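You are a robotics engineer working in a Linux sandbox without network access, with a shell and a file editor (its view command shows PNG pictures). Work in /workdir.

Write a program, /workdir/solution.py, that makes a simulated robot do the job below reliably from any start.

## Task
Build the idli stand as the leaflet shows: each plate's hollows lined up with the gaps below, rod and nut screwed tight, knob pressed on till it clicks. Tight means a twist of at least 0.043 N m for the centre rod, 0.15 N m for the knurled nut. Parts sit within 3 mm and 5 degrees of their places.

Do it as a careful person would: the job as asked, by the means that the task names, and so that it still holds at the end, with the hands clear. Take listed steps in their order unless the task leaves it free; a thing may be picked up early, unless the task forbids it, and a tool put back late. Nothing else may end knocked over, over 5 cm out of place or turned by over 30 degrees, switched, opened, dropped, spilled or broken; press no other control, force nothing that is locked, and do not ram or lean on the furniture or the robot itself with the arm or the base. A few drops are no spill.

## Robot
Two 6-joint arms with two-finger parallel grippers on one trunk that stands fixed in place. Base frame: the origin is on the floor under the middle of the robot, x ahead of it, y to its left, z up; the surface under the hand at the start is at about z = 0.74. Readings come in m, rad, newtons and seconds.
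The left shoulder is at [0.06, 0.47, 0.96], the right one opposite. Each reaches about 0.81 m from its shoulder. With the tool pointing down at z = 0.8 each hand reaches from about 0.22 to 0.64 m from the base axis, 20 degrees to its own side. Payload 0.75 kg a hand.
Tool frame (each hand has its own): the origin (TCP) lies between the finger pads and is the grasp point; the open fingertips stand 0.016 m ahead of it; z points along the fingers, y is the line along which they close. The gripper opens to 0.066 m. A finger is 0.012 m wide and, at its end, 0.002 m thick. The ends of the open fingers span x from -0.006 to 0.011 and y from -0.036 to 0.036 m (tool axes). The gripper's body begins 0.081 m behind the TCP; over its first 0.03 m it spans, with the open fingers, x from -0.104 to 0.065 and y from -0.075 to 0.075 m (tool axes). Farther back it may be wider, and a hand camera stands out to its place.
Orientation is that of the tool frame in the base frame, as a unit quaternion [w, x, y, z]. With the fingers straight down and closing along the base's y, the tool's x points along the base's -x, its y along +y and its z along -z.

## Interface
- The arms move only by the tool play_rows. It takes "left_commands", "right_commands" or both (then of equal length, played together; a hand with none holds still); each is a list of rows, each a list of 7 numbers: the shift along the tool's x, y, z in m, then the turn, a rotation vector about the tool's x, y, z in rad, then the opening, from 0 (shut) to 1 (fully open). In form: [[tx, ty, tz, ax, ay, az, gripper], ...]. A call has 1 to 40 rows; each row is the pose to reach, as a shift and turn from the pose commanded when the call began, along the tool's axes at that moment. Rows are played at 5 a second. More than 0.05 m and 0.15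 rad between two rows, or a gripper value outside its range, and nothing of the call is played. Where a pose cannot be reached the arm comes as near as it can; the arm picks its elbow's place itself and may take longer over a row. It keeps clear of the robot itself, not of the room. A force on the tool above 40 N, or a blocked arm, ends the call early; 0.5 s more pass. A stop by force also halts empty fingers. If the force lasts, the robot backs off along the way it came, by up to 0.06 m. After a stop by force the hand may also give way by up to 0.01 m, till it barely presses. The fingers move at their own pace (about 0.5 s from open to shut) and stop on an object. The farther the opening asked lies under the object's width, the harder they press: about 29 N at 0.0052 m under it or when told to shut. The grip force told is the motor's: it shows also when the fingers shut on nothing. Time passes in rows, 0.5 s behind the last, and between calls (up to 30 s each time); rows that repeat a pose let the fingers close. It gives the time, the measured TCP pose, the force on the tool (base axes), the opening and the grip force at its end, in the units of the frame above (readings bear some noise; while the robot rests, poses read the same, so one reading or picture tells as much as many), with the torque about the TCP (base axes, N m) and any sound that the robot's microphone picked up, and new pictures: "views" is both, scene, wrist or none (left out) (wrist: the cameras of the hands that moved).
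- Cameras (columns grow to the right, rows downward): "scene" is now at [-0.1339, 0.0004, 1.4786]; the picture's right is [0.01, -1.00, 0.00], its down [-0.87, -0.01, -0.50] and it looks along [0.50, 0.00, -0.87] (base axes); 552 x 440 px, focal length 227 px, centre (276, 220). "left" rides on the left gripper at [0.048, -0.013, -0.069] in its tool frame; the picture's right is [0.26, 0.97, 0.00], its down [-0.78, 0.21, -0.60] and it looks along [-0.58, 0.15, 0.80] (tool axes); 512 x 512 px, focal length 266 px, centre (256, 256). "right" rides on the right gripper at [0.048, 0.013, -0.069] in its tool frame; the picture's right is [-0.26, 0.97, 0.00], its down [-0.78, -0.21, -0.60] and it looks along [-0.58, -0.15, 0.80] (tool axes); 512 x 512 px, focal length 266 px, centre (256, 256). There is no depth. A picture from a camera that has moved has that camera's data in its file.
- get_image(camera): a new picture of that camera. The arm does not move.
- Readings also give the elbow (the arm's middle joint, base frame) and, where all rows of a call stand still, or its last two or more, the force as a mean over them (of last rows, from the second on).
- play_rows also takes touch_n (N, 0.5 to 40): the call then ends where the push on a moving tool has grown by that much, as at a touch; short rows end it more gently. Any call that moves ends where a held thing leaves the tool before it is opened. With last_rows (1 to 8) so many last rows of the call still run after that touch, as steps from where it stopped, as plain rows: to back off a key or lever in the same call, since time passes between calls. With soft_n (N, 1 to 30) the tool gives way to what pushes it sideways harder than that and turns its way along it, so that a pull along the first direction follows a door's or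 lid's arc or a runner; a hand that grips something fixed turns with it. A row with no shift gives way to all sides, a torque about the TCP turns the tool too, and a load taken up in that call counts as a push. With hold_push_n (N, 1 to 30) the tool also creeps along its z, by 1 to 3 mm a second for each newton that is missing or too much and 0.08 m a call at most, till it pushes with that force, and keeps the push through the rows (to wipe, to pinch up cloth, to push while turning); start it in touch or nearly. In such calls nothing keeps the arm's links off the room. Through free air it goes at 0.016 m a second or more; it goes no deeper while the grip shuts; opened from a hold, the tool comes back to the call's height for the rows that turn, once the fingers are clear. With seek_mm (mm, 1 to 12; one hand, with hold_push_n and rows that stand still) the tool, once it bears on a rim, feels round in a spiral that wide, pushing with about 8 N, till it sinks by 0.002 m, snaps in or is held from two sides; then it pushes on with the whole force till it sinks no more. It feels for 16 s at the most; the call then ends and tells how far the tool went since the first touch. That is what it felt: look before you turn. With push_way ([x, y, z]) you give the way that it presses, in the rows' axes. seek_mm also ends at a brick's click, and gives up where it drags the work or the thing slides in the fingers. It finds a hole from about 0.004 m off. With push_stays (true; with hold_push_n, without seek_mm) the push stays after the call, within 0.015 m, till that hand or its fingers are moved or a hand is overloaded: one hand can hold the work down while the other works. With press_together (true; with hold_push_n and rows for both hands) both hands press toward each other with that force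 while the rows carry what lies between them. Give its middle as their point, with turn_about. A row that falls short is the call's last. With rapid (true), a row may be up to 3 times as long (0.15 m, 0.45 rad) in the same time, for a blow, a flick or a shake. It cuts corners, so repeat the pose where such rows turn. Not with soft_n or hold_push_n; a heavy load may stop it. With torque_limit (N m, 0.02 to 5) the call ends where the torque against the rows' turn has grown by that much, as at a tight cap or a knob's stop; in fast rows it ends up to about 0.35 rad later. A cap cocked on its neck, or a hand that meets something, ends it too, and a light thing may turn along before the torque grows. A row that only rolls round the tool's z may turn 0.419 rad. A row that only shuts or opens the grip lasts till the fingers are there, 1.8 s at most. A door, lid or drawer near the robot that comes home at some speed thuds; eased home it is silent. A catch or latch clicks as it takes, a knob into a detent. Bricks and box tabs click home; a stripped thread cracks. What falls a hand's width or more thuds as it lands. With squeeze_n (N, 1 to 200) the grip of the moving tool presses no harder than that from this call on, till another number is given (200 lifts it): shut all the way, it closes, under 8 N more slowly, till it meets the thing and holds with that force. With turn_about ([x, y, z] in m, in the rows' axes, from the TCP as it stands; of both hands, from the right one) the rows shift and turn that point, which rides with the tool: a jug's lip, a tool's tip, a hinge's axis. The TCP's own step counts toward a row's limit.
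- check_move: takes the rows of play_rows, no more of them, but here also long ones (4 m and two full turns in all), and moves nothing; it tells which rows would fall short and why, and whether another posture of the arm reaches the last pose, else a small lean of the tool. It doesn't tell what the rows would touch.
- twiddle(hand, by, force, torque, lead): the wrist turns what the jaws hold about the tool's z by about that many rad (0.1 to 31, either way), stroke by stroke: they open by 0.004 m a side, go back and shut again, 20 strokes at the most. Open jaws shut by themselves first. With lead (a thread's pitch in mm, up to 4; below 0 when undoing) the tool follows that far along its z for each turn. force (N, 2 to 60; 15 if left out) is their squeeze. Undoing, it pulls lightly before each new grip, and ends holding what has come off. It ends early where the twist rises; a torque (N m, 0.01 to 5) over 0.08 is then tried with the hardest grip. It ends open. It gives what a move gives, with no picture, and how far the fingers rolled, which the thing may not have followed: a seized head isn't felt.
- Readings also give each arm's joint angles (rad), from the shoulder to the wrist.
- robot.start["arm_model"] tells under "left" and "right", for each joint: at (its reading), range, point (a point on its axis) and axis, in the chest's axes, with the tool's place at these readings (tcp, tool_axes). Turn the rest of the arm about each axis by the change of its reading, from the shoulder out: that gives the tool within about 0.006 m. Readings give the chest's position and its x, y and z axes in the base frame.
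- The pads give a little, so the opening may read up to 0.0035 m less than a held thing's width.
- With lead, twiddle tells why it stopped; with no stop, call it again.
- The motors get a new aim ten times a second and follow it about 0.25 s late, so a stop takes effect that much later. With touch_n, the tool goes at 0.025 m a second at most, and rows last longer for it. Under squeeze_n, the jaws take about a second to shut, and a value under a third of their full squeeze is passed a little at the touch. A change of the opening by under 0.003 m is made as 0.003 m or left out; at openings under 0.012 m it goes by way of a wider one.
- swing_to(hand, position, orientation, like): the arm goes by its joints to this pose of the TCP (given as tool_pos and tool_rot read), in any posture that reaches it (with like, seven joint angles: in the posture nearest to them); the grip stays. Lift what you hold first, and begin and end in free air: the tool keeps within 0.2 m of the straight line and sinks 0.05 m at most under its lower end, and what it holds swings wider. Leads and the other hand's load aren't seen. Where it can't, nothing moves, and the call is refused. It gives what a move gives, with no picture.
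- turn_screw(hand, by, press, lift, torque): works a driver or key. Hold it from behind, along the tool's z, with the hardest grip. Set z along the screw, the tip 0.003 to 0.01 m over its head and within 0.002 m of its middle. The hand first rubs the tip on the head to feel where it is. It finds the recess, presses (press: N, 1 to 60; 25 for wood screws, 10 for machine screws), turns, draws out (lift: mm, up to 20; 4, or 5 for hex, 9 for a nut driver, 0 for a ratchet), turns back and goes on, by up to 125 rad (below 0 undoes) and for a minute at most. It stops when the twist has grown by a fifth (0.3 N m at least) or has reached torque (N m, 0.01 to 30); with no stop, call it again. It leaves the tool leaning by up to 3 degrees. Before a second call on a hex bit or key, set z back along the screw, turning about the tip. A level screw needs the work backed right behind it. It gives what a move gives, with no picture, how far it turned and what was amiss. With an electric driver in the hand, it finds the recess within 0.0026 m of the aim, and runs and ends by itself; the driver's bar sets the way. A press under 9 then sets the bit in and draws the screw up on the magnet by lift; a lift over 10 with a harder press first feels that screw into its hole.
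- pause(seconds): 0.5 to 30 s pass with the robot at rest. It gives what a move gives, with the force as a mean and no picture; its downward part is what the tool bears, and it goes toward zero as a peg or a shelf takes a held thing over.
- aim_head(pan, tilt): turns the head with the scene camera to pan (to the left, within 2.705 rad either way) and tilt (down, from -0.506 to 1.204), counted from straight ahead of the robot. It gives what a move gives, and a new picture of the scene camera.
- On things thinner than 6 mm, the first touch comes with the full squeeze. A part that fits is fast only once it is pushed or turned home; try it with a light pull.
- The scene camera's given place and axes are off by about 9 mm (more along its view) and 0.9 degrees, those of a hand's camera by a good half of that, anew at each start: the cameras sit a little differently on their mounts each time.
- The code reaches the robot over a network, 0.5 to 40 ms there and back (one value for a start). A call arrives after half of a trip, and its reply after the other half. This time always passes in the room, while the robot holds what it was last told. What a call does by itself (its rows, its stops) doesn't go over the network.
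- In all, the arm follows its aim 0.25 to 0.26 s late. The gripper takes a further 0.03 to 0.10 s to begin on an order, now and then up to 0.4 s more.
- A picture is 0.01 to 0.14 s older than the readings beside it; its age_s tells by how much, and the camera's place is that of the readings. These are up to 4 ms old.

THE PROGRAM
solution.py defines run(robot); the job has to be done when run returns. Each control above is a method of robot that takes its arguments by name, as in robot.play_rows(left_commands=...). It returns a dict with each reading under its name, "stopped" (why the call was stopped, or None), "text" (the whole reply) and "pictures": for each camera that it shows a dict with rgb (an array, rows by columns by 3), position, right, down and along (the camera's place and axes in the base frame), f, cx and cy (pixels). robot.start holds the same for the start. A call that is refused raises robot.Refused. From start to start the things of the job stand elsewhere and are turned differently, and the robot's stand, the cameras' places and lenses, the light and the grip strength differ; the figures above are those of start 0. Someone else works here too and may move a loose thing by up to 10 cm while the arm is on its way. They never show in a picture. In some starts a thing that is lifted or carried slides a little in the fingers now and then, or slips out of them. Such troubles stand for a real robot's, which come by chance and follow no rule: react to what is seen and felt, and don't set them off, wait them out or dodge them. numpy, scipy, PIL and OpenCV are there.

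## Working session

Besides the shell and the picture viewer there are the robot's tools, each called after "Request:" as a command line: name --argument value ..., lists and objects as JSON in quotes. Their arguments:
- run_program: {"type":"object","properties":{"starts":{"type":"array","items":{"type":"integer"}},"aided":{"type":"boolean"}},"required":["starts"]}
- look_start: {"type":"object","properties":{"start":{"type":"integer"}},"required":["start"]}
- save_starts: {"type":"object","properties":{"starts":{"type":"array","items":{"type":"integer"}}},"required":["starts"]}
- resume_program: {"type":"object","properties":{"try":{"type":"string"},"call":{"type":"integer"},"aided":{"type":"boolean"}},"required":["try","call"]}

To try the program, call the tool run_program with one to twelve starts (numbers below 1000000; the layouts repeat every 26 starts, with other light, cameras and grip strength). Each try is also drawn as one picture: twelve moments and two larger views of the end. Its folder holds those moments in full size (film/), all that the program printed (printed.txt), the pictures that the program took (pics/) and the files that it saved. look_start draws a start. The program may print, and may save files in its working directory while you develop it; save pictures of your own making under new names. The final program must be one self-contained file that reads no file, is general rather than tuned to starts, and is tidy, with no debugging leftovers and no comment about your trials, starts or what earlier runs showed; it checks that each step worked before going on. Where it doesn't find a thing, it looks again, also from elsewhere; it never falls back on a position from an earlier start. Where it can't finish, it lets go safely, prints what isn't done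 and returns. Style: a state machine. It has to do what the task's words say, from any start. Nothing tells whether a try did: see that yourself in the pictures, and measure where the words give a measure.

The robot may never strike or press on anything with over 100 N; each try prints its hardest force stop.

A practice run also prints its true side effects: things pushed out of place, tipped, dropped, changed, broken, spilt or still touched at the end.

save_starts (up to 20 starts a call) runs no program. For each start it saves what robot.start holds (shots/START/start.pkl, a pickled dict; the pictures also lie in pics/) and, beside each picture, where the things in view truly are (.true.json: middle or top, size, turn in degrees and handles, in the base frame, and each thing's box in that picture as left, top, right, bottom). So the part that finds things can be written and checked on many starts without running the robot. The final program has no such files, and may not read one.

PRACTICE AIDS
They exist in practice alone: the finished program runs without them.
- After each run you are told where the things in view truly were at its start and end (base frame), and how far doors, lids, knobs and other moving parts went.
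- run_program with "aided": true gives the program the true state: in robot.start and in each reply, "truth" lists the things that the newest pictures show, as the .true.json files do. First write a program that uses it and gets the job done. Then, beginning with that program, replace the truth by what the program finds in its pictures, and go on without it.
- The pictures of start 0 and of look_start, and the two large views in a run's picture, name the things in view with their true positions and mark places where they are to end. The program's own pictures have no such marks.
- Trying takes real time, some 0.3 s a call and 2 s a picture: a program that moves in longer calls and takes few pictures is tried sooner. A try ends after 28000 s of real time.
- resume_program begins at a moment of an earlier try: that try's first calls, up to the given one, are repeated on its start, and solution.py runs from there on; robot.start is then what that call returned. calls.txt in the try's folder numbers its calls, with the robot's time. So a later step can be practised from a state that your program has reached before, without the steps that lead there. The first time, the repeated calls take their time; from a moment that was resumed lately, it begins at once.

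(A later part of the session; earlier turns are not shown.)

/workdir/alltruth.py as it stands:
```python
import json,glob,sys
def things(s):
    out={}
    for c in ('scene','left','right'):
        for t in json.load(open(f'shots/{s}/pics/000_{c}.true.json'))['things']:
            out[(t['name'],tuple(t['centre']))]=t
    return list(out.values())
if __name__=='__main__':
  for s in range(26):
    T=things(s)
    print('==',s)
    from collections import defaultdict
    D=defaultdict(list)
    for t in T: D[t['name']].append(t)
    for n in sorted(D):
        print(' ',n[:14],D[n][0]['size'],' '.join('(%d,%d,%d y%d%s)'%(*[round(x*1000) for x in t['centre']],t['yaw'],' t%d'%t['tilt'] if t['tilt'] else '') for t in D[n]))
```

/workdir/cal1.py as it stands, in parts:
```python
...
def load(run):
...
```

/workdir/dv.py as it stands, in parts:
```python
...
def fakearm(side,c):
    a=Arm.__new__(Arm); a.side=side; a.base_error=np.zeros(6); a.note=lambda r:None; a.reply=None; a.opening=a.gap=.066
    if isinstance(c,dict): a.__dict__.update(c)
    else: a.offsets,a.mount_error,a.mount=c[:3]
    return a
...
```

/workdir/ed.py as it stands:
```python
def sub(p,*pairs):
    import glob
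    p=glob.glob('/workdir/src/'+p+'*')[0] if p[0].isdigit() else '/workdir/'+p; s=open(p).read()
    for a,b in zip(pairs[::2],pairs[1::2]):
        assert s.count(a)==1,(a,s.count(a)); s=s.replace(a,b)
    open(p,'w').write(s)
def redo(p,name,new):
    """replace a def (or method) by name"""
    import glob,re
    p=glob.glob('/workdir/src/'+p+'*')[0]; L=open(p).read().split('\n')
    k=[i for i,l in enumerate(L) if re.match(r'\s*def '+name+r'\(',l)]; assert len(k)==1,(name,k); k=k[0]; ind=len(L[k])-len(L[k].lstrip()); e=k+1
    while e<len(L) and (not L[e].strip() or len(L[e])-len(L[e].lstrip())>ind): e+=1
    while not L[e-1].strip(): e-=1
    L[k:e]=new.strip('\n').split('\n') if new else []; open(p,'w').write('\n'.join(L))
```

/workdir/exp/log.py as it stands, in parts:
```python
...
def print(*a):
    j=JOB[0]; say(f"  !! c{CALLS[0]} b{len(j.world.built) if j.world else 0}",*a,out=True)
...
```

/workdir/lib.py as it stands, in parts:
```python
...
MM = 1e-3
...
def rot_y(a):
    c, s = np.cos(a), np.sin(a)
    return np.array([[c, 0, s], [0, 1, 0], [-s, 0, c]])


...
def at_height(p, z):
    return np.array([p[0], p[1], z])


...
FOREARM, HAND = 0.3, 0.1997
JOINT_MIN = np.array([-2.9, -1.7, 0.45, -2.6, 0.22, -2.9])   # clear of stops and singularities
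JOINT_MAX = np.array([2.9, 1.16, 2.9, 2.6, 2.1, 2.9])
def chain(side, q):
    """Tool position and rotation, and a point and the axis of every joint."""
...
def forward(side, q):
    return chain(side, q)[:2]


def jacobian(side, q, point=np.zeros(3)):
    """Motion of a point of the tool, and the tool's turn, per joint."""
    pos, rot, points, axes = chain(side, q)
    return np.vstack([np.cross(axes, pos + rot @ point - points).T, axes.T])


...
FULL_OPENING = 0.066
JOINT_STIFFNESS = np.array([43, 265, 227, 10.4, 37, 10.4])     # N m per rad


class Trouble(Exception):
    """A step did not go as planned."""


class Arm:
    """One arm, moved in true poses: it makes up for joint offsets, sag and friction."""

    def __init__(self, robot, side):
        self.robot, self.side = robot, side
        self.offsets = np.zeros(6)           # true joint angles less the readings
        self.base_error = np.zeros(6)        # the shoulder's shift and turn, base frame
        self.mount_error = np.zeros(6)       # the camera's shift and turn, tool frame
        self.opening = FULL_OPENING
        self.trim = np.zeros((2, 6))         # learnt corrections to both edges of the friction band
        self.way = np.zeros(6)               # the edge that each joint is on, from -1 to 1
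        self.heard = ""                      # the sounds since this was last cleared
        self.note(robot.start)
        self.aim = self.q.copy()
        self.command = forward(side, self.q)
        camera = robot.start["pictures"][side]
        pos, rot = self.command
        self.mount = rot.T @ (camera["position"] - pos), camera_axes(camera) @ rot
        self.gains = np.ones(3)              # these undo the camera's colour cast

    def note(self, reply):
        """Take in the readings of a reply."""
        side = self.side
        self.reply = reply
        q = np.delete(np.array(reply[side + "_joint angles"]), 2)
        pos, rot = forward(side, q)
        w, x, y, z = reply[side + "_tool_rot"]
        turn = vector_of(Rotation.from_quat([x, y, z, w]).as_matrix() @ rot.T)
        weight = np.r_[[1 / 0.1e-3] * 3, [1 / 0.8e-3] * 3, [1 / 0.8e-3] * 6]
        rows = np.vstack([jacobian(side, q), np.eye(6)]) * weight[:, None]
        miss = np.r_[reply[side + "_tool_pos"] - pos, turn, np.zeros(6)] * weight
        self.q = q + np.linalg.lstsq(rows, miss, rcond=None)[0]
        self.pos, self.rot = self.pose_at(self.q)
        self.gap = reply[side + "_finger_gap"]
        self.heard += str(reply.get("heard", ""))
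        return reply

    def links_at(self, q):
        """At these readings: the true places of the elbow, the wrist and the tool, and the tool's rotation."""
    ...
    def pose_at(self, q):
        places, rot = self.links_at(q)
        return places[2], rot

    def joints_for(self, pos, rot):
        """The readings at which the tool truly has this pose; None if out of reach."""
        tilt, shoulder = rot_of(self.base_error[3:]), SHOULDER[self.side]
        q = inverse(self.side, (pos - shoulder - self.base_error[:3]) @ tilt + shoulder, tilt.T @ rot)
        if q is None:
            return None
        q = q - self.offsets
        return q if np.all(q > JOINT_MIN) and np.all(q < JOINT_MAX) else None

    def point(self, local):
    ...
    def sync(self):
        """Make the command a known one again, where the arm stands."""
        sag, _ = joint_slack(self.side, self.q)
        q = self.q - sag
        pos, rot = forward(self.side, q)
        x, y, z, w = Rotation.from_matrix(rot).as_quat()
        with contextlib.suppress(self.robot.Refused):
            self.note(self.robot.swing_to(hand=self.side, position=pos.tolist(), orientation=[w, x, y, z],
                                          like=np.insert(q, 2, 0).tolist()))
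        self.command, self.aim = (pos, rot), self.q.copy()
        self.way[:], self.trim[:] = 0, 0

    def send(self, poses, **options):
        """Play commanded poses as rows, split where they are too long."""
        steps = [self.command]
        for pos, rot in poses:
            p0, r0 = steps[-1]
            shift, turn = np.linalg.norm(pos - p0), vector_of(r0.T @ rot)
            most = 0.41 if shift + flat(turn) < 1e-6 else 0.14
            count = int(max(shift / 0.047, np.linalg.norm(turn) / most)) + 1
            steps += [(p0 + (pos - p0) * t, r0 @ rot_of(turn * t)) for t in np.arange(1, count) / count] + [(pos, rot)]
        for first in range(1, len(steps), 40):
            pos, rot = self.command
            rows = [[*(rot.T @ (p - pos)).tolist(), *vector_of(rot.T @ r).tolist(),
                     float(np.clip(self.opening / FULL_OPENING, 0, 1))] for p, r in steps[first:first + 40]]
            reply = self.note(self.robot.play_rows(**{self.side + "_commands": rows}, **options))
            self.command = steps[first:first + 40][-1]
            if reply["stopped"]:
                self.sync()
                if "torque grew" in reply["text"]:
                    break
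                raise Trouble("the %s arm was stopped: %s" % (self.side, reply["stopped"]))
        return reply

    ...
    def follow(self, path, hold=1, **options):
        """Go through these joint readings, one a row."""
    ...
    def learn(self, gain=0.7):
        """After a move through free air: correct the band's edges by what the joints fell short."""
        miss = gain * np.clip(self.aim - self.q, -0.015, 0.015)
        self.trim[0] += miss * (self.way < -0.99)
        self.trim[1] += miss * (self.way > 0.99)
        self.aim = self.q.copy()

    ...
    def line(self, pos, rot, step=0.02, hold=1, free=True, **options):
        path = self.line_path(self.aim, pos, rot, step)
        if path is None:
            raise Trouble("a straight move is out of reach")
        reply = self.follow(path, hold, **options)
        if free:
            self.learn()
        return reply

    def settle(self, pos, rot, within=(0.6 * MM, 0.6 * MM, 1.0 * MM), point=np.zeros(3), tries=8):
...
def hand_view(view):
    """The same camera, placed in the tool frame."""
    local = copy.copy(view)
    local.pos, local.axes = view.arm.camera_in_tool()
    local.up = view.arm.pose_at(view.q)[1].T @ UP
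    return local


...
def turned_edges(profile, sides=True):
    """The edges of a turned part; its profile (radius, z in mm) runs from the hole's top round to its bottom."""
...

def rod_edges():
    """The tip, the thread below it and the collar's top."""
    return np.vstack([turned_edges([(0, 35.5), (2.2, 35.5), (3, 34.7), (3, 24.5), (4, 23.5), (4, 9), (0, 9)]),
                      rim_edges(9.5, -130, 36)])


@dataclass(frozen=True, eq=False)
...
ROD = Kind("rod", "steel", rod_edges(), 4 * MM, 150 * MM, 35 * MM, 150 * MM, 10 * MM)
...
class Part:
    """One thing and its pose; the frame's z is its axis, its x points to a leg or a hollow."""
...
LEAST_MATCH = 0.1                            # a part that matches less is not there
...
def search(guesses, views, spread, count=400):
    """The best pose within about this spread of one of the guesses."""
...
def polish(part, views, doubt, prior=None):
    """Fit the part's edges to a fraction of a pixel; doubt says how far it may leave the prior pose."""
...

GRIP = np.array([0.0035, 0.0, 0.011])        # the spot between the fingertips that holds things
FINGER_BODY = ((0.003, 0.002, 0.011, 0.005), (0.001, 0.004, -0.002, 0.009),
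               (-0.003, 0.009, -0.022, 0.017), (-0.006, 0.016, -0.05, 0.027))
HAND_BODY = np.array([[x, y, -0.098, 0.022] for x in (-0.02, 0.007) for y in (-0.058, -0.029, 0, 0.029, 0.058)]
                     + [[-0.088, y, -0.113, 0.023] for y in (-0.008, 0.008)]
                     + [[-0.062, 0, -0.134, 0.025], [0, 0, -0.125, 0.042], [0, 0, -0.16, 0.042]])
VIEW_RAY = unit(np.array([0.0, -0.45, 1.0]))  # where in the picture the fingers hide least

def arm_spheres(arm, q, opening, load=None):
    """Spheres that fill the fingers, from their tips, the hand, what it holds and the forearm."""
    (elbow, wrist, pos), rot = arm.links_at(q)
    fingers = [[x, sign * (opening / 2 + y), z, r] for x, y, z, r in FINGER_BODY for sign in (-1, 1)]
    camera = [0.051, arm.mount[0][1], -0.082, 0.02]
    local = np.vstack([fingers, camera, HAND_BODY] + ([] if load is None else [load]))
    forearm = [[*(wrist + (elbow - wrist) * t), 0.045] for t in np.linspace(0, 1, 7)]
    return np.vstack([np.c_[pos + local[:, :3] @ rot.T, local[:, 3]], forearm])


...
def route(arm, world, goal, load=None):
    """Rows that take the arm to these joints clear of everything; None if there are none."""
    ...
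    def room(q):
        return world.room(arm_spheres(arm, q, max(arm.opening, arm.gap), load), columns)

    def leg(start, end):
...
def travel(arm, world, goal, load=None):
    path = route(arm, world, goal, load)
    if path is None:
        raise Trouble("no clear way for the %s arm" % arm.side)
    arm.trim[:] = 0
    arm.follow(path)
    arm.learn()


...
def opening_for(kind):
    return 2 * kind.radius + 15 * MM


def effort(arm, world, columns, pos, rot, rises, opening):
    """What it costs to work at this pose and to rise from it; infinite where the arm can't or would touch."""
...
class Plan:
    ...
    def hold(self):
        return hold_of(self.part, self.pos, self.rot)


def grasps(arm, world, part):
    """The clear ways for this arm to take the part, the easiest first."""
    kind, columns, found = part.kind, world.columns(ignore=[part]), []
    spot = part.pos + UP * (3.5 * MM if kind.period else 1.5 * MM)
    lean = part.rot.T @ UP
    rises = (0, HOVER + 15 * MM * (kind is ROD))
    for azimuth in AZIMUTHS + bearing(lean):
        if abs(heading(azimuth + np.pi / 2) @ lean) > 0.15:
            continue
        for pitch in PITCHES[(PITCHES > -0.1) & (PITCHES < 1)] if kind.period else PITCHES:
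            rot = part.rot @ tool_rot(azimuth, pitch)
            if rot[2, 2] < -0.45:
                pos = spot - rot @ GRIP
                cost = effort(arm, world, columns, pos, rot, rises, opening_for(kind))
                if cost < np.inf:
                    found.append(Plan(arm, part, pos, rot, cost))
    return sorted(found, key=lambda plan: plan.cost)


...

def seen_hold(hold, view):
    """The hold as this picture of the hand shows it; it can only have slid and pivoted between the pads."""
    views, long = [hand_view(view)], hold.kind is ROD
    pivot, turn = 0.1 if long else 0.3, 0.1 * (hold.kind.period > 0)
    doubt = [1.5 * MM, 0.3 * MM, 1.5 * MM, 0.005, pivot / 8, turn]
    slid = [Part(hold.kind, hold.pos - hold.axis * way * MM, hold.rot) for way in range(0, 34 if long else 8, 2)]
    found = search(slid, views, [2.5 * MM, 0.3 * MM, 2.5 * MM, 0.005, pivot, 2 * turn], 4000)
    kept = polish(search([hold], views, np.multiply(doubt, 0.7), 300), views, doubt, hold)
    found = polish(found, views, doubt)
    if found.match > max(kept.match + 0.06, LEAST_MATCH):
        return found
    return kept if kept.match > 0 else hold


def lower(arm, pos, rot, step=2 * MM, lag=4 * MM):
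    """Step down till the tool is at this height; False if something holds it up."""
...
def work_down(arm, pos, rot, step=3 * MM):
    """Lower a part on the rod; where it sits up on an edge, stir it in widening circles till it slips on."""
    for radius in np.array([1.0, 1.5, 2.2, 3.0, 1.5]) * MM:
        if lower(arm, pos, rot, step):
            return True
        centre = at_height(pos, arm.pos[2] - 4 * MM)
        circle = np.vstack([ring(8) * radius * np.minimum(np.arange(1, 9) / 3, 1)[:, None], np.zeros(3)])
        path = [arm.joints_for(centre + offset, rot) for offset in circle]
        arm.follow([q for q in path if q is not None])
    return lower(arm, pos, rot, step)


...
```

View /workdir/view/a.png

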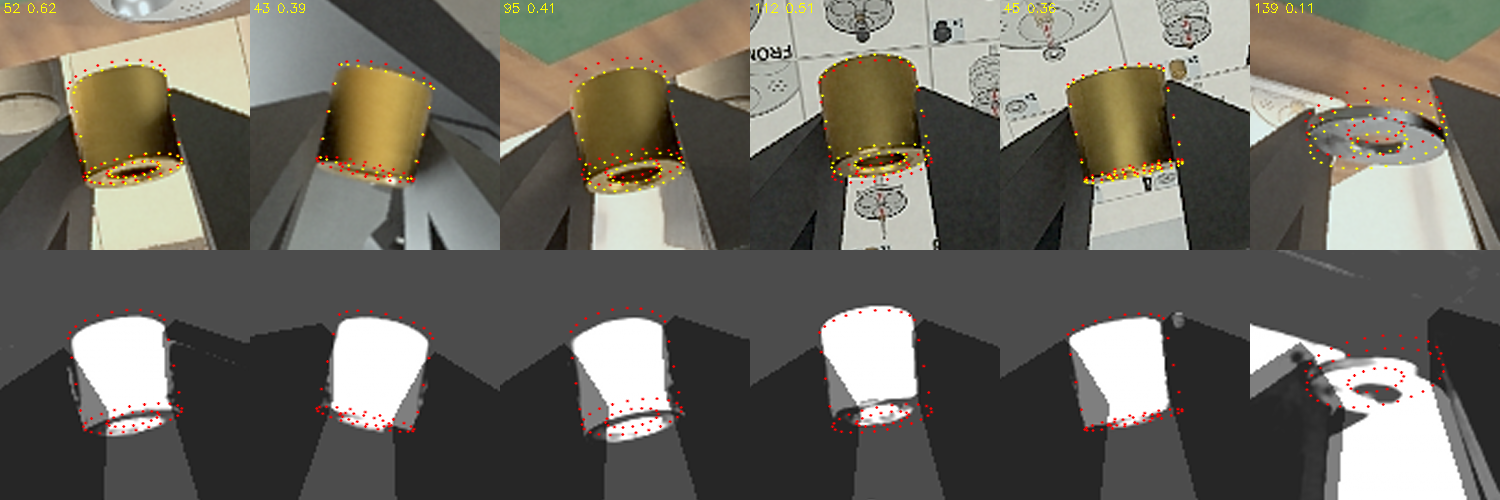

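```bash
cd /workdir; grep "found\|!!" runs/035_start6/log.txt | sed 's/  */ /g; s/\[ /[/g; s/ found //; s/ m0.00//; s/y0//; s/\.[0-9 ]//g' | cut -c1-60 | tr '\n' ';' | sed 's/!!/\n!!/g' | cut -c1-520; python3 - <<'E'
from alltruth import things
for t in things(6): print(t['name'][-8:],[round(x*1e3) for x in t['centre']],t['tilt'],end='; ')
E
```

```text
plate [520 130 770] ;plate [613 -404 770] ;plate [541360 770] ;plate [334 -370 770] ;plate [341 351 770] ;foot [497 -69 774] y48;sleeve [364 156 759] ;sleeve [628 -243 747] ;sleeve [290 -121 759] ;sleeve [390 112 759] ;sleeve [344 -126 759] ;rod [345 77 902] ;washer [449 -179 762]  m05;knob [665 -113 746] y180 t177@3 m08;nut [320 -59 759] y-0 m00; 
!! c262 b2 THREAD: the plate doesn't sit where it belongs; 
!! c344 b3 PICK: the sleeve is not in the fingers;plate [532 -123 770] ;plate [520 134 770] ;plate [334 -370 770] ;plate [338 375 770] ;sleeve [290 -121 759] ;sleeve [628 -243 747] ;sleeve [344 -126 759] ;sleeve [393110 759] ;sleeve [364 150 759] ;nut [494 -322 759]  m06;knob [665 -113 745] y-180 t177@-3 m00;washer [298103 766] y13 t49@-43 m-09; 
!! c405 b3 PICK: the washer is not where it was;plate [528 -123 770] ;plate [520 130 770] ;plate [334 -370 770] ;plate [341 353 770] ;sleeve [628 -243 747] ;sleeve [290 -121 759] ;sleeve [364 156 759] ;sleeve [344 -126 759] ;sleeve [389110 759] ;nut [494 -322 759] y-0 m08;washer [449 -179 762]  m08;knob [666-113 745] y-180 t177@4 m02; 
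!! c480 b3 PICK: the sleeve is not in the fingers;plate [528 -123 770] ;plate [520 130 770] ;plate [336 -370 770] ;plate [341 351 770] ;sleeve [628 -243 747] ;sleeve [290 -121 759] ;sleeve [364 156 759] ;sleeve [344 -126 759] ;sleeve [390 112 759] ;nut [494 -322 759] y-0 m03;washer [450-178 763]  m05;knob [665 -113 745] y180 t177@5 m02; 
!! c557 b3 PICK: the sleeve is not in the fingers; 
!! c579 b3 SURVEY: the left arm was stopped: stopped in row;plate [528 -123 770] ;plate [520 130 770] ;plate [334 -370 770] ;plate [341 351 770] ;sleeve [364 156 759] ;sleeve [290 -121 759] ;sleeve [628 -243 747] ;sleeve [344 -126 759] ;sleeve [389110 759] ;nut [494 -323759]  m09;washer [449 -179 763] y-0 m03;knob [665 -113 745] y180 t177@1 m02; 
!! c659 b3 PICK: the sleeve is not in the fingers; 
!! c659 b3 Not done: sleeve, plate, sleeve, plate, sleeve, ;
and foot [484, -63, 766] 0; li plate [541, 364, 764] 0; r sleeve [390, 115, 759] 0; li plate [343, 357, 764] 0; r sleeve [288, -116, 759] 0; li plate [520, 136, 764] 0; r sleeve [364, 161, 759] 0; li plate [609, -401, 763] 4; r sleeve [629, -240, 747] 0; li plate [334, -365, 764] 0; r sleeve [342, -121, 759] 0; e washer [449, -175, 763] 0; ntre rod [346, 83, 845] 0; rled nut [319, -56, 758] 0; ing knob [665, -110, 753] 180; rk board [447, -40, 755] 0; 
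```

View /workdir/runs/035_start6/film.png

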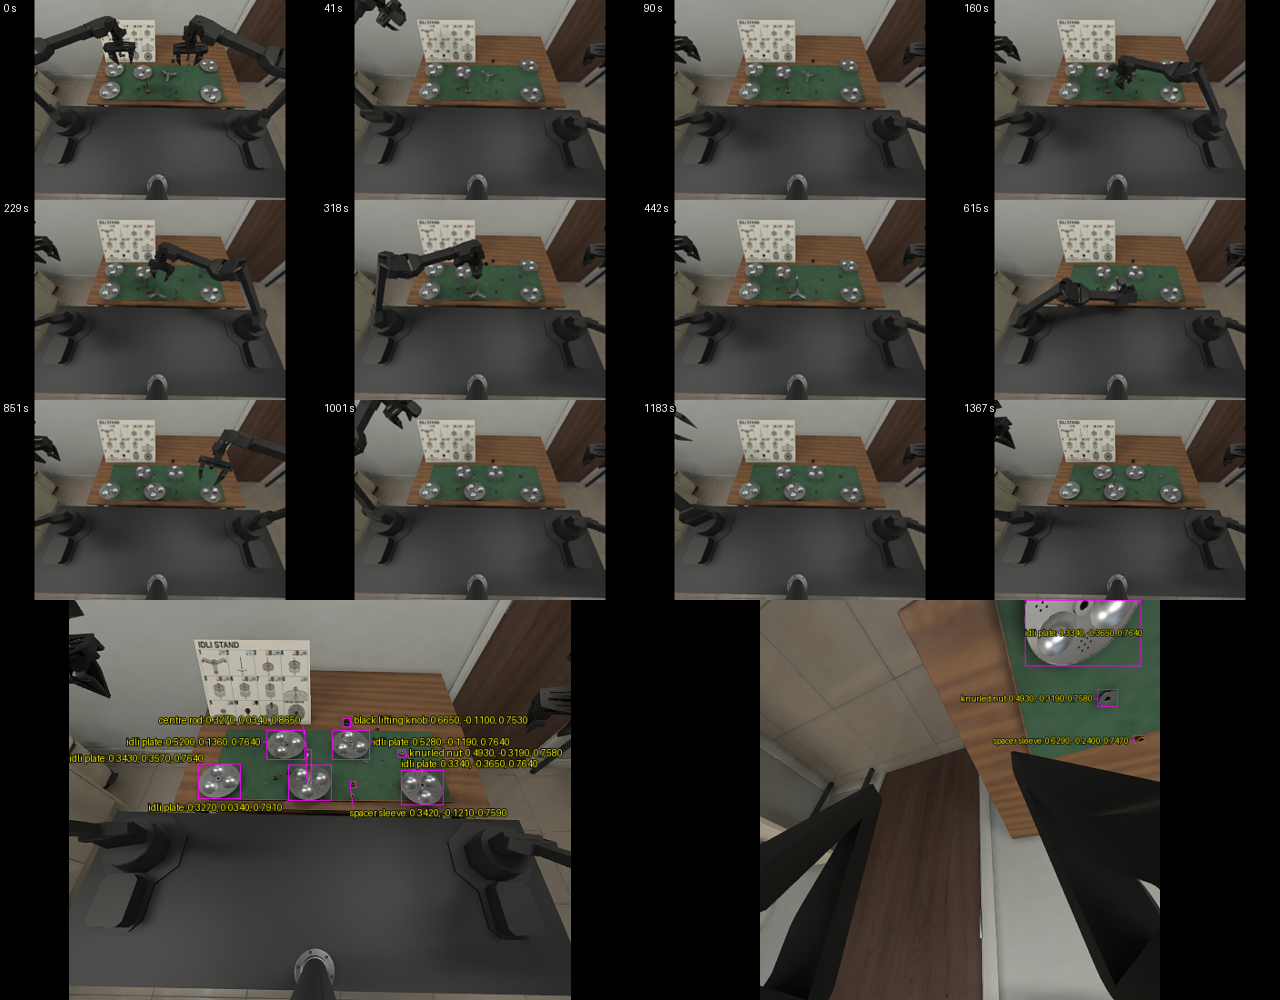

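```bash
cd /workdir; cat exp/e1.py exp/e2.py | cut -c1-220; cut -c1-200 runs/037_start6/printed.txt | head -30
```

```text
def PREP(j):
    j.state_name='x'; a=j.arms[0]; robot=j.robot
    def check(poses):
        pos,rot=a.command
        rows=[[*(rot.T@(p-pos)).tolist(),*vector_of(rot.T@r).tolist(),1.0] for p,r in poses]
        r=robot.check_move(left_commands=rows); return r
    Z=np.array([0.72,-0.26,-0.65]); rot=tool_rot(bearing(Z),.91)
    p=np.array([.289,-.121,.772])
    r=check([(p+[0,0,z],rot) for z in (.15,.12,.09,.06,.03,0)])
    say(r['text'][:1500],list(r),out=True)
    out=[]
    zs=np.arange(1.0,.755,-.015)
    for x,y,az,tilt in itertools.product((.24,.28,.32),(-.2,-.1,0,.15,.3),(-60,-20,20),(.5,.95)):
        rot=tool_rot(az*DEG,tilt); Q=[inverse('left',np.array([x,y,z]),rot) for z in zs]
        ok=[k for k,q in enumerate(Q) if q is not None and np.all(q>JOINT_MIN) and np.all(q<JOINT_MAX)]
        if len(ok)<5: continue
        path=a.joint_path(a.aim,Q[ok[0]],step=.1)[-20:]
        try: t=check([forward('left',q) for q in path+[Q[k] for k in ok[1:]]])['text']
        except robot.Refused as e: t='REF'+str(e)
        out.append(dict(p=(x,y,az,tilt),n=len(path),Q=[Q[k] for k in ok],text=t))
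    pickle.dump(out,open('chk.pkl','wb'))
    raise Halt
def stir(arm,pos,rot,r,turns=1,n=8):
    path=[arm.joints_for(pos+r*min(1,(k+1)/3)*heading(2*np.pi*k/n),rot) for k in range(n*turns)]+[arm.joints_for(pos,rot)]
    arm.follow(path)
def thread(j):
    arm,world,kind=j.plan.arm,j.world,j.hold.kind
    target,rise=seat(world,kind); goal=j.bring(turned(target),rise+30*MM); pos,rot=tool_for(j.hold,goal); top=pos+rise*UP
    rng=np.random.default_rng(1)
    for k in range(16):
        off=heading(k*2.4)*[1,1.5,2,2.5][k%4]*MM; p=top+off
        arm.line(p+7*MM*UP,rot,step=.01); arm.settle(p+6*MM*UP,rot,point=j.hold.pos); e=(arm.point(j.hold.pos)-goal.pos)[:2]/MM; t=f'{e} |{np.hypot(*e):.1f}|'
        for name,d in (('tip',4),('sh',16)):
            ok=lower(arm,p-d*MM*UP,rot,step=3*MM); t+=f' {name} {ok}'
            for r in (1,1.5,2.2):
                if ok: break
                z=arm.pos[2]; stir(arm,at_height(p,z-4*MM),rot,r*MM); ok=arm.pos[2]<z-2*MM; t+=f' stir{r}:{(arm.pos[2]-z)/MM:.1f}'
            if not ok: break
        say(t,'gap%.1f'%(arm.gap/MM),out=True)
        if not holds(arm,kind): break
    arm.look(); tru(arm.reply,pos); raise Halt
Job.thread=thread
left hand would fall short: row 6 (row 6: the arm would meet the robot's body; short by 0.006 m and 0.0 rad; another posture of the arm reaches the last pose) ['stopped', 'text', 'left hand would fall
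Traceback (most recent call last):
  File "solution.py", line 1885, in run
    say('END built',len(j.world.built) if j.world else 0,'calls',CALLS[0],'pics',NPIC[0],'clock %.0f cpu %.0f'%(robot.last['clock'],time.process_time()-t0),out=True)
                                                                                                                ~~~~~~~~~~^^^^^^^^^
KeyError: 'clock'
```

```bash
cd /workdir; cat > t.py <<'E'
from dv import *
import re
out=pickle.load(open('runs/037_start6/chk.pkl','rb'))
def room(q):
    pos,rot,pts,_=chain('left',q)
    loc=np.vstack([[.051,-.013,-.082,.02],HAND_BODY,[0,0,-HAND,.045]])
    c=pos+loc[:,:3]@rot.T; d=np.hypot(np.maximum(c[:,0]-.2,0),np.maximum(c[:,2]-.83,0))-loc[:,3]; return d.min()/MM,d.argmin()
good=[];bad=[]
for o in out:
    m=re.findall(r'row (\d+): the arm would meet',o['text']); 
    first=int(m[0])-o['n'] if m else 99
    for k,q in enumerate(o['Q']):
        if k<first: good.append(room(q))
        elif k==first: bad.append(room(q))
print('lowest good',[(round(a),int(b)) for a,b in sorted(good)[:12]]); print('bad',[(round(a),int(b)) for a,b in sorted(bad)])
print(set(re.sub(r'[\d.]+','#',o['text'])[:170] for o in out))
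E
python3 t.py | cut -c1-900
```

```text
lowest good [(-39, 14), (-20, 0), (-20, 0), (-20, 0), (-20, 0), (-20, 0), (-20, 0), (-20, 0), (-20, 0), (-20, 0), (-20, 0), (-20, 0)]
bad [(-24, 14), (-20, 0), (-20, 0), (-20, 0), (-19, 15), (-19, 15), (-19, 15), (-19, 15), (-12, 0), (-12, 0), (-12, 0), (-12, 0), (-11, 6), (-11, 6), (-9, 0), (-9, 0), (-9, 0), (-9, 0), (-9, 0), (-9, 0), (-9, 0), (-9, 0), (-9, 0), (-9, 0), (3, 0), (3, 0), (3, 0), (3, 0), (3, 0), (3, 0)]
{"left hand would fall short: row #, #, # (row #: the arm would meet the robot's body; short by # m and # rad; no clear posture reaches the last pose from here; it does wit", "left hand would fall short: row #, #, #, #, #, # (row #: the arm would meet the robot's body; short by # m and # rad; no clear posture reaches the last pose from here)", "left hand would fall short: row #, #, #, # (row #: the arm would meet the robot's body; short by # m and # rad; no clear posture reaches the last pose from here; it does ", 'left hand would fall short: row # (row #: joint # at its end (# is at the shoulder); short by # m and # rad; no clear posture reaches the last pose from here)', "left hand would fall short: row #, #, #, #, #, # (row #: the arm would meet the robot's body; short by # m and # rad; no clear posture reaches the last pose from here; it", 'every row is in reach', "left hand would fa
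```

```bash
cd /workdir; cat > t.py <<'E'
from dv import *
import re
out=pickle.load(open('runs/037_start6/chk.pkl','rb'))
loc=np.vstack([[.051,-.013,-.082,.02],HAND_BODY,[0,0,-HAND,.045]])
def cen(q):
    pos,rot,pts,_=chain('left',q); return pos+loc[:,:3]@rot.T
good=[];bad=[]
for o in out:
    t=o['text']; m=re.match(r'left hand would fall short: row ([\d, ]+) \(row (\d+): ([^;]*); short by ([\d.]+)',t)
    if m:
        first=int(m[1].split(',')[0])-o['n']
        if 'body' not in m[3] or first<1: continue
    else:
        if 'every row' not in t: print(t[:100]); continue
        first=99
    for k,q in enumerate(o['Q']):
        if k<first: good.append((cen(q),o['p'],k))
        elif k==first: bad.append((cen(q),o['p'],k,float(m[4])))
print(len(good),len(bad))
def room(c,x,z): 
    d=np.hypot(np.maximum(c[:,0]-x,0),np.maximum(c[:,2]-z,0))-loc[:,3]; return d.min()/MM
for x in (.17,.18,.19,.2,.21,.22):
    print(x,end=': ')
    for z in (.78,.8,.81,.82,.83,.84):
        g=np.array([room(c[0],x,z) for c in good]); b=np.array([room(c[0],x,z) for c in bad]); print(f'z{z} bad<={b.max():.0f} lost {np.sum(g<b.max())} |',end=' ')
    print()
for c,p,k,s in bad[::3]: print(p,k,s,(c[0]*1e3).round()[::2],(c[-1]*1e3).round()[::2])
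E
python3 t.py | cut -c1-200
```

```text
851 30
0.17: z0.78 bad<=54 lost 67 | z0.8 bad<=35 lost 46 | z0.81 bad<=26 lost 41 | z0.82 bad<=17 lost 42 | z0.83 bad<=8 lost 36 | z0.84 bad<=1 lost 21 | 
0.18: z0.78 bad<=53 lost 77 | z0.8 bad<=33 lost 57 | z0.81 bad<=23 lost 43 | z0.82 bad<=13 lost 41 | z0.83 bad<=3 lost 30 | z0.84 bad<=-6 lost 19 | 
0.19: z0.78 bad<=53 lost 86 | z0.8 bad<=33 lost 77 | z0.81 bad<=23 lost 59 | z0.82 bad<=13 lost 44 | z0.83 bad<=3 lost 40 | z0.84 bad<=-7 lost 31 | 
0.2: z0.78 bad<=53 lost 98 | z0.8 bad<=33 lost 91 | z0.81 bad<=23 lost 82 | z0.82 bad<=13 lost 65 | z0.83 bad<=3 lost 52 | z0.84 bad<=-7 lost 48 | 
0.21: z0.78 bad<=53 lost 107 | z0.8 bad<=33 lost 103 | z0.81 bad<=23 lost 96 | z0.82 bad<=13 lost 90 | z0.83 bad<=3 lost 70 | z0.84 bad<=-7 lost 55 | 
0.22: z0.78 bad<=53 lost 107 | z0.8 bad<=33 lost 107 | z0.81 bad<=23 lost 103 | z0.82 bad<=13 lost 102 | z0.83 bad<=3 lost 90 | z0.84 bad<=-7 lost 70 | 
(0.24, -0.2, -60, 0.95) 11 0.005 [181. 841.] [159. 951.]
(0.24, -0.1, -20, 0.5) 13 0.004 [157. 853.] [150. 980.]
(0.24, 0, -20, 0.5) 13 0.004 [157. 853.] [150. 980.]
(0.24, 0, 20, 0.95) 11 0.008 [154. 841.] [ 87. 951.]
(0.24, 0.15, 20, 0.5) 14 0.018 [165. 838.] [150. 965.]
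(0.24, 0.3, -20, 0.5) 14 0.018 [157. 838.] [150. 965.]
(0.24, 0.3, 20, 0.95) 11 0.006 [154. 841.] [ 87. 951.]
(0.28, -0.1, -20, 0.95) 11 0.005 [185. 841.] [127. 951.]
(0.28, 0.15, -20, 0.95) 12 0.018 [185. 826.] [127. 936.]
(0.32, 0, -20, 0.95) 16 0.017 [225. 766.] [167. 876.]
```

```bash
cd /workdir; python3 - <<'E'
from ed import *
# ---- arm
sub('40','''GRIP = np.array([0.0035, 0.0, 0.011])        # the spot between the fingertips that holds things
FINGER_BODY = ((0.003, 0.002, 0.011, 0.005), (0.001, 0.004, -0.002, 0.009),
               (-0.003, 0.009, -0.022, 0.017), (-0.006, 0.016, -0.05, 0.027))
HAND_BODY = np.array([[x, y, -0.098, 0.022] for x in (-0.02, 0.007) for y in (-0.058, -0.029, 0, 0.029, 0.058)]
                     + [[-0.088, y, -0.113, 0.023] for y in (-0.008, 0.008)]
                     + [[-0.062, 0, -0.134, 0.025], [0, 0, -0.125, 0.042], [0, 0, -0.16, 0.042]])
''','',
'''    camera = [0.051, arm.mount[0][1], -0.082, 0.02]
    local = np.vstack([fingers, camera, HAND_BODY] + ([] if load is None else [load]))
''','''    local = np.vstack([fingers, arm.body] + ([] if load is None else [load]))
''',
'''        return world.room(arm_spheres(arm, q, max(arm.opening, arm.gap), load), columns)
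''','''        if not arm.clears_platform(q) and q is not arm.aim:
            return -1.0
        return world.room(arm_spheres(arm, q, max(arm.opening, arm.gap), load), columns)
''',
'''    path = route(arm, world, goal, load)
    if path is None:''','''    if arm.drift > 12:
        arm.sync()
    path = route(arm, world, goal, load)
    if path is None:''')
sub('20','''JOINT_STIFFNESS = np.array([43, 265, 227, 10.4, 37, 10.4])     # N m per rad
''','''JOINT_STIFFNESS = np.array([43, 265, 227, 10.4, 37, 10.4])     # N m per rad
PLATFORM_FRONT, PLATFORM_TOP = 0.195, 0.845  # of the robot's own base, with the margin that it keeps
GRIP = np.array([0.0035, 0.0, 0.011])        # the spot between the fingertips that holds things
FINGER_BODY = ((0.003, 0.002, 0.011, 0.005), (0.001, 0.004, -0.002, 0.009),
               (-0.003, 0.009, -0.022, 0.017), (-0.006, 0.016, -0.05, 0.027))
HAND_BODY = np.array([[x, y, -0.098, 0.022] for x in (-0.02, 0.007) for y in (-0.058, -0.029, 0, 0.029, 0.058)]
                     + [[-0.088, y, -0.113, 0.023] for y in (-0.008, 0.008)]
                     + [[-0.062, 0, -0.134, 0.025], [0, 0, -0.125, 0.042], [0, 0, -0.16, 0.042], [0, 0, -HAND, 0.045]])
''',
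'''        self.heard = ""                      # the sounds since this was last cleared
''','''        self.heard = ""                      # the sounds since this was last cleared
        self.drift = 0                       # calls since the command was last known exactly
        self.free_push = 4.0                 # what friction alone reads as while the arm sinks, N
''',
'''        self.gains = np.ones(3) ''','''        self.body = np.vstack([[0.051, self.mount[0][1], -0.082, 0.02], HAND_BODY])
        self.gains = np.ones(3) ''',
'''        self.gap = reply[side + "_finger_gap"]
''','''        self.gap = reply[side + "_finger_gap"]
        shoulder = jacobian(side, self.q)[:, 1]
        force = reply.get(side + "_mean force", reply[side + "_wrist_force"])
        self.push = shoulder @ np.r_[force, reply[side + "_ft_torque"]] / shoulder[2]
''',
'''        return q if np.all(q > JOINT_MIN) and np.all(q < JOINT_MAX) else None
''','''        return q if np.all(q > JOINT_MIN) and np.all(q < JOINT_MAX) and self.clears_platform(q, pos) else None

    def clears_platform(self, q, pos=None):
        """Whether the hand, as the robot reckons it, keeps off the robot's base."""
        if pos is not None and (pos[0] > PLATFORM_FRONT + 0.27 or pos[2] > PLATFORM_TOP + 0.1):
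            return True
        pos, rot = forward(self.side, q)
        beyond = np.maximum(pos + self.body[:, :3] @ rot.T - [PLATFORM_FRONT, np.inf, PLATFORM_TOP], 0)
        return bool(np.all(np.linalg.norm(beyond, axis=1) > self.body[:, 3]))
''',
'''                                          like=np.insert(q, 2, 0).tolist()))
        self.command, self.aim = (pos, rot), self.q.copy()
        self.way[:], self.trim[:] = 0, 0
''','''                                          like=np.insert(q, 2, 0).tolist()))
            self.command, self.drift = (pos, rot), 0
        self.aim, self.way[:], self.trim[:] = self.q.copy(), 0, 0
''',
'''            self.command = steps[first:first + 40][-1]
            if reply["stopped"]:
                self.sync()
''','''            self.command, self.drift = steps[first:first + 40][-1], self.drift + 1
            if reply["stopped"]:
                self.command = forward(self.side, self.q)
                self.sync()
''',
'''        miss = gain * np.clip(self.aim - self.q, -0.015, 0.015)
''','''        if np.abs(self.aim - self.q).max() > 0.15:
            self.sync()
            raise Trouble("the %s arm fell short" % self.side)
        miss = gain * np.clip(self.aim - self.q, -0.015, 0.015)
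''',
'''        reply = self.follow(path, hold, **options)
        if free:
            self.learn()
        return reply
''','''        before = self.q
        reply = self.follow(path, hold, **options)
        if free:
            if self.q[1] - before[1] > 0.004:
                self.free_push = self.push
            self.learn()
        return reply
''')
# ---- rod model
redo('35','rod_edges','''
def rod_edges():
    """The shaft and the collar."""
    shaft = [turned_edges([(0, z), (4, z), (4, z - 40), (0, z - 40)]) for z in (30, -10, -50, -90)]
    return np.vstack([rows[rows[:, 10] == 0] for rows in shaft] + [turned_edges([(0, -130), (9.5, -130), (9.5, -142), (0, -142)])])
''')
redo('50','seen_hold','''
def seen_hold(hold, view):
    """The hold as this picture of the hand shows it; the part can only have slid down and pivoted between the pads."""
    views, grip = [hand_view(view)], GRIP - hold.pos
    slide, pivot = (34, 0.1) if hold.kind is ROD else (6, 0.3)
    turn = 0.1 * (hold.kind.period > 0)
    doubt = np.array([0.4 * MM, 0.3 * MM, 0.4 * MM, 0.005, pivot / 8, turn])
    slid = [Part(hold.kind, GRIP - rot_y(angle) @ (grip + hold.axis * way * MM), rot_y(angle) @ hold.rot)
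            for way in range(-2, slide + 1) for angle in np.linspace(-pivot, pivot, 21)]
    kept = polish(search([hold], views, doubt * [2, 1, 2, 1, 0.5, 1], 300), views, doubt, hold)
    found = polish(search(slid, views, doubt * [1, 1, 1, 1, 0.4, 1], 3000), views, doubt)
    if found.match > max(kept.match + 0.1, 2 * LEAST_MATCH):
        return found
    return kept if kept.match > 0 else hold
''')
redo('50','lower','''
def lower(arm, pos, rot, step=2 * MM, force=3.0):
    """Step down till the tool is at this height; False if something holds it up with this force."""
    z = arm.pose_at(arm.aim)[0][2]
    while arm.pos[2] > pos[2] + 0.5 * MM:
        lag = arm.pos[2] - z
        if lag > 12 * MM or (lag > 2 * MM and arm.push > arm.free_push + force):
            return False
        z = min(max(z - step, pos[2]), z - 2 * MM)
        arm.line(at_height(pos, z), rot, step=max(step / 2, 4 * MM), free=False)
    return True
''')
sub('50','''        centre = at_height(pos, arm.pos[2] - 4 * MM)
''','''        centre = at_height(pos, arm.pose_at(arm.aim)[0][2])
''')
sub('45','''                cost = effort(arm, world, columns, pos, rot, rises, opening_for(kind))
''','''                cost = effort(arm, world, columns, pos, rot, rises, opening_for(kind))
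                cost += 4 * max(abs(pitch - 0.1) - 0.2, 0) * (kind is ROD)    # to keep its collar in sight
''')
E
grep -n "lag=" src/*.py; sed -i 's/a.opening=a.gap=.066$/a.opening=a.gap=.066; a.body=np.vstack([[.051,.013*(1 if side=="right" else -1),-.082,.02],HAND_BODY])/' dv.py; grep -n "a.body" dv.py | cut -c1-60
```

```text
src/60_job.py:219:        lower(arm, pos - 1.5 * MM * UP, rot, step=3 * MM, lag=2 * MM)
src/60_job.py:236:            lower(arm, pos - 3 * MM * UP, rot, lag=2 * MM)
src/60_job.py:244:                lower(arm, pos - 1.5 * MM * UP, rot, step=4 * MM, lag=2 * MM)
src/60_job.py:265:        lower(arm, pos + 4 * MM * UP, rot, step=25 * MM, lag=6 * MM)
src/60_job.py:266:        lower(arm, pos - 5 * MM * UP, rot, step=3 * MM, lag=2 * MM)
src/60_job.py:322:        lower(arm, pos - 5 * MM * UP, rot, lag=2 * MM)
7:    a=Arm.__new__(Arm); a.side=side; a.base_error=np.zeros
```

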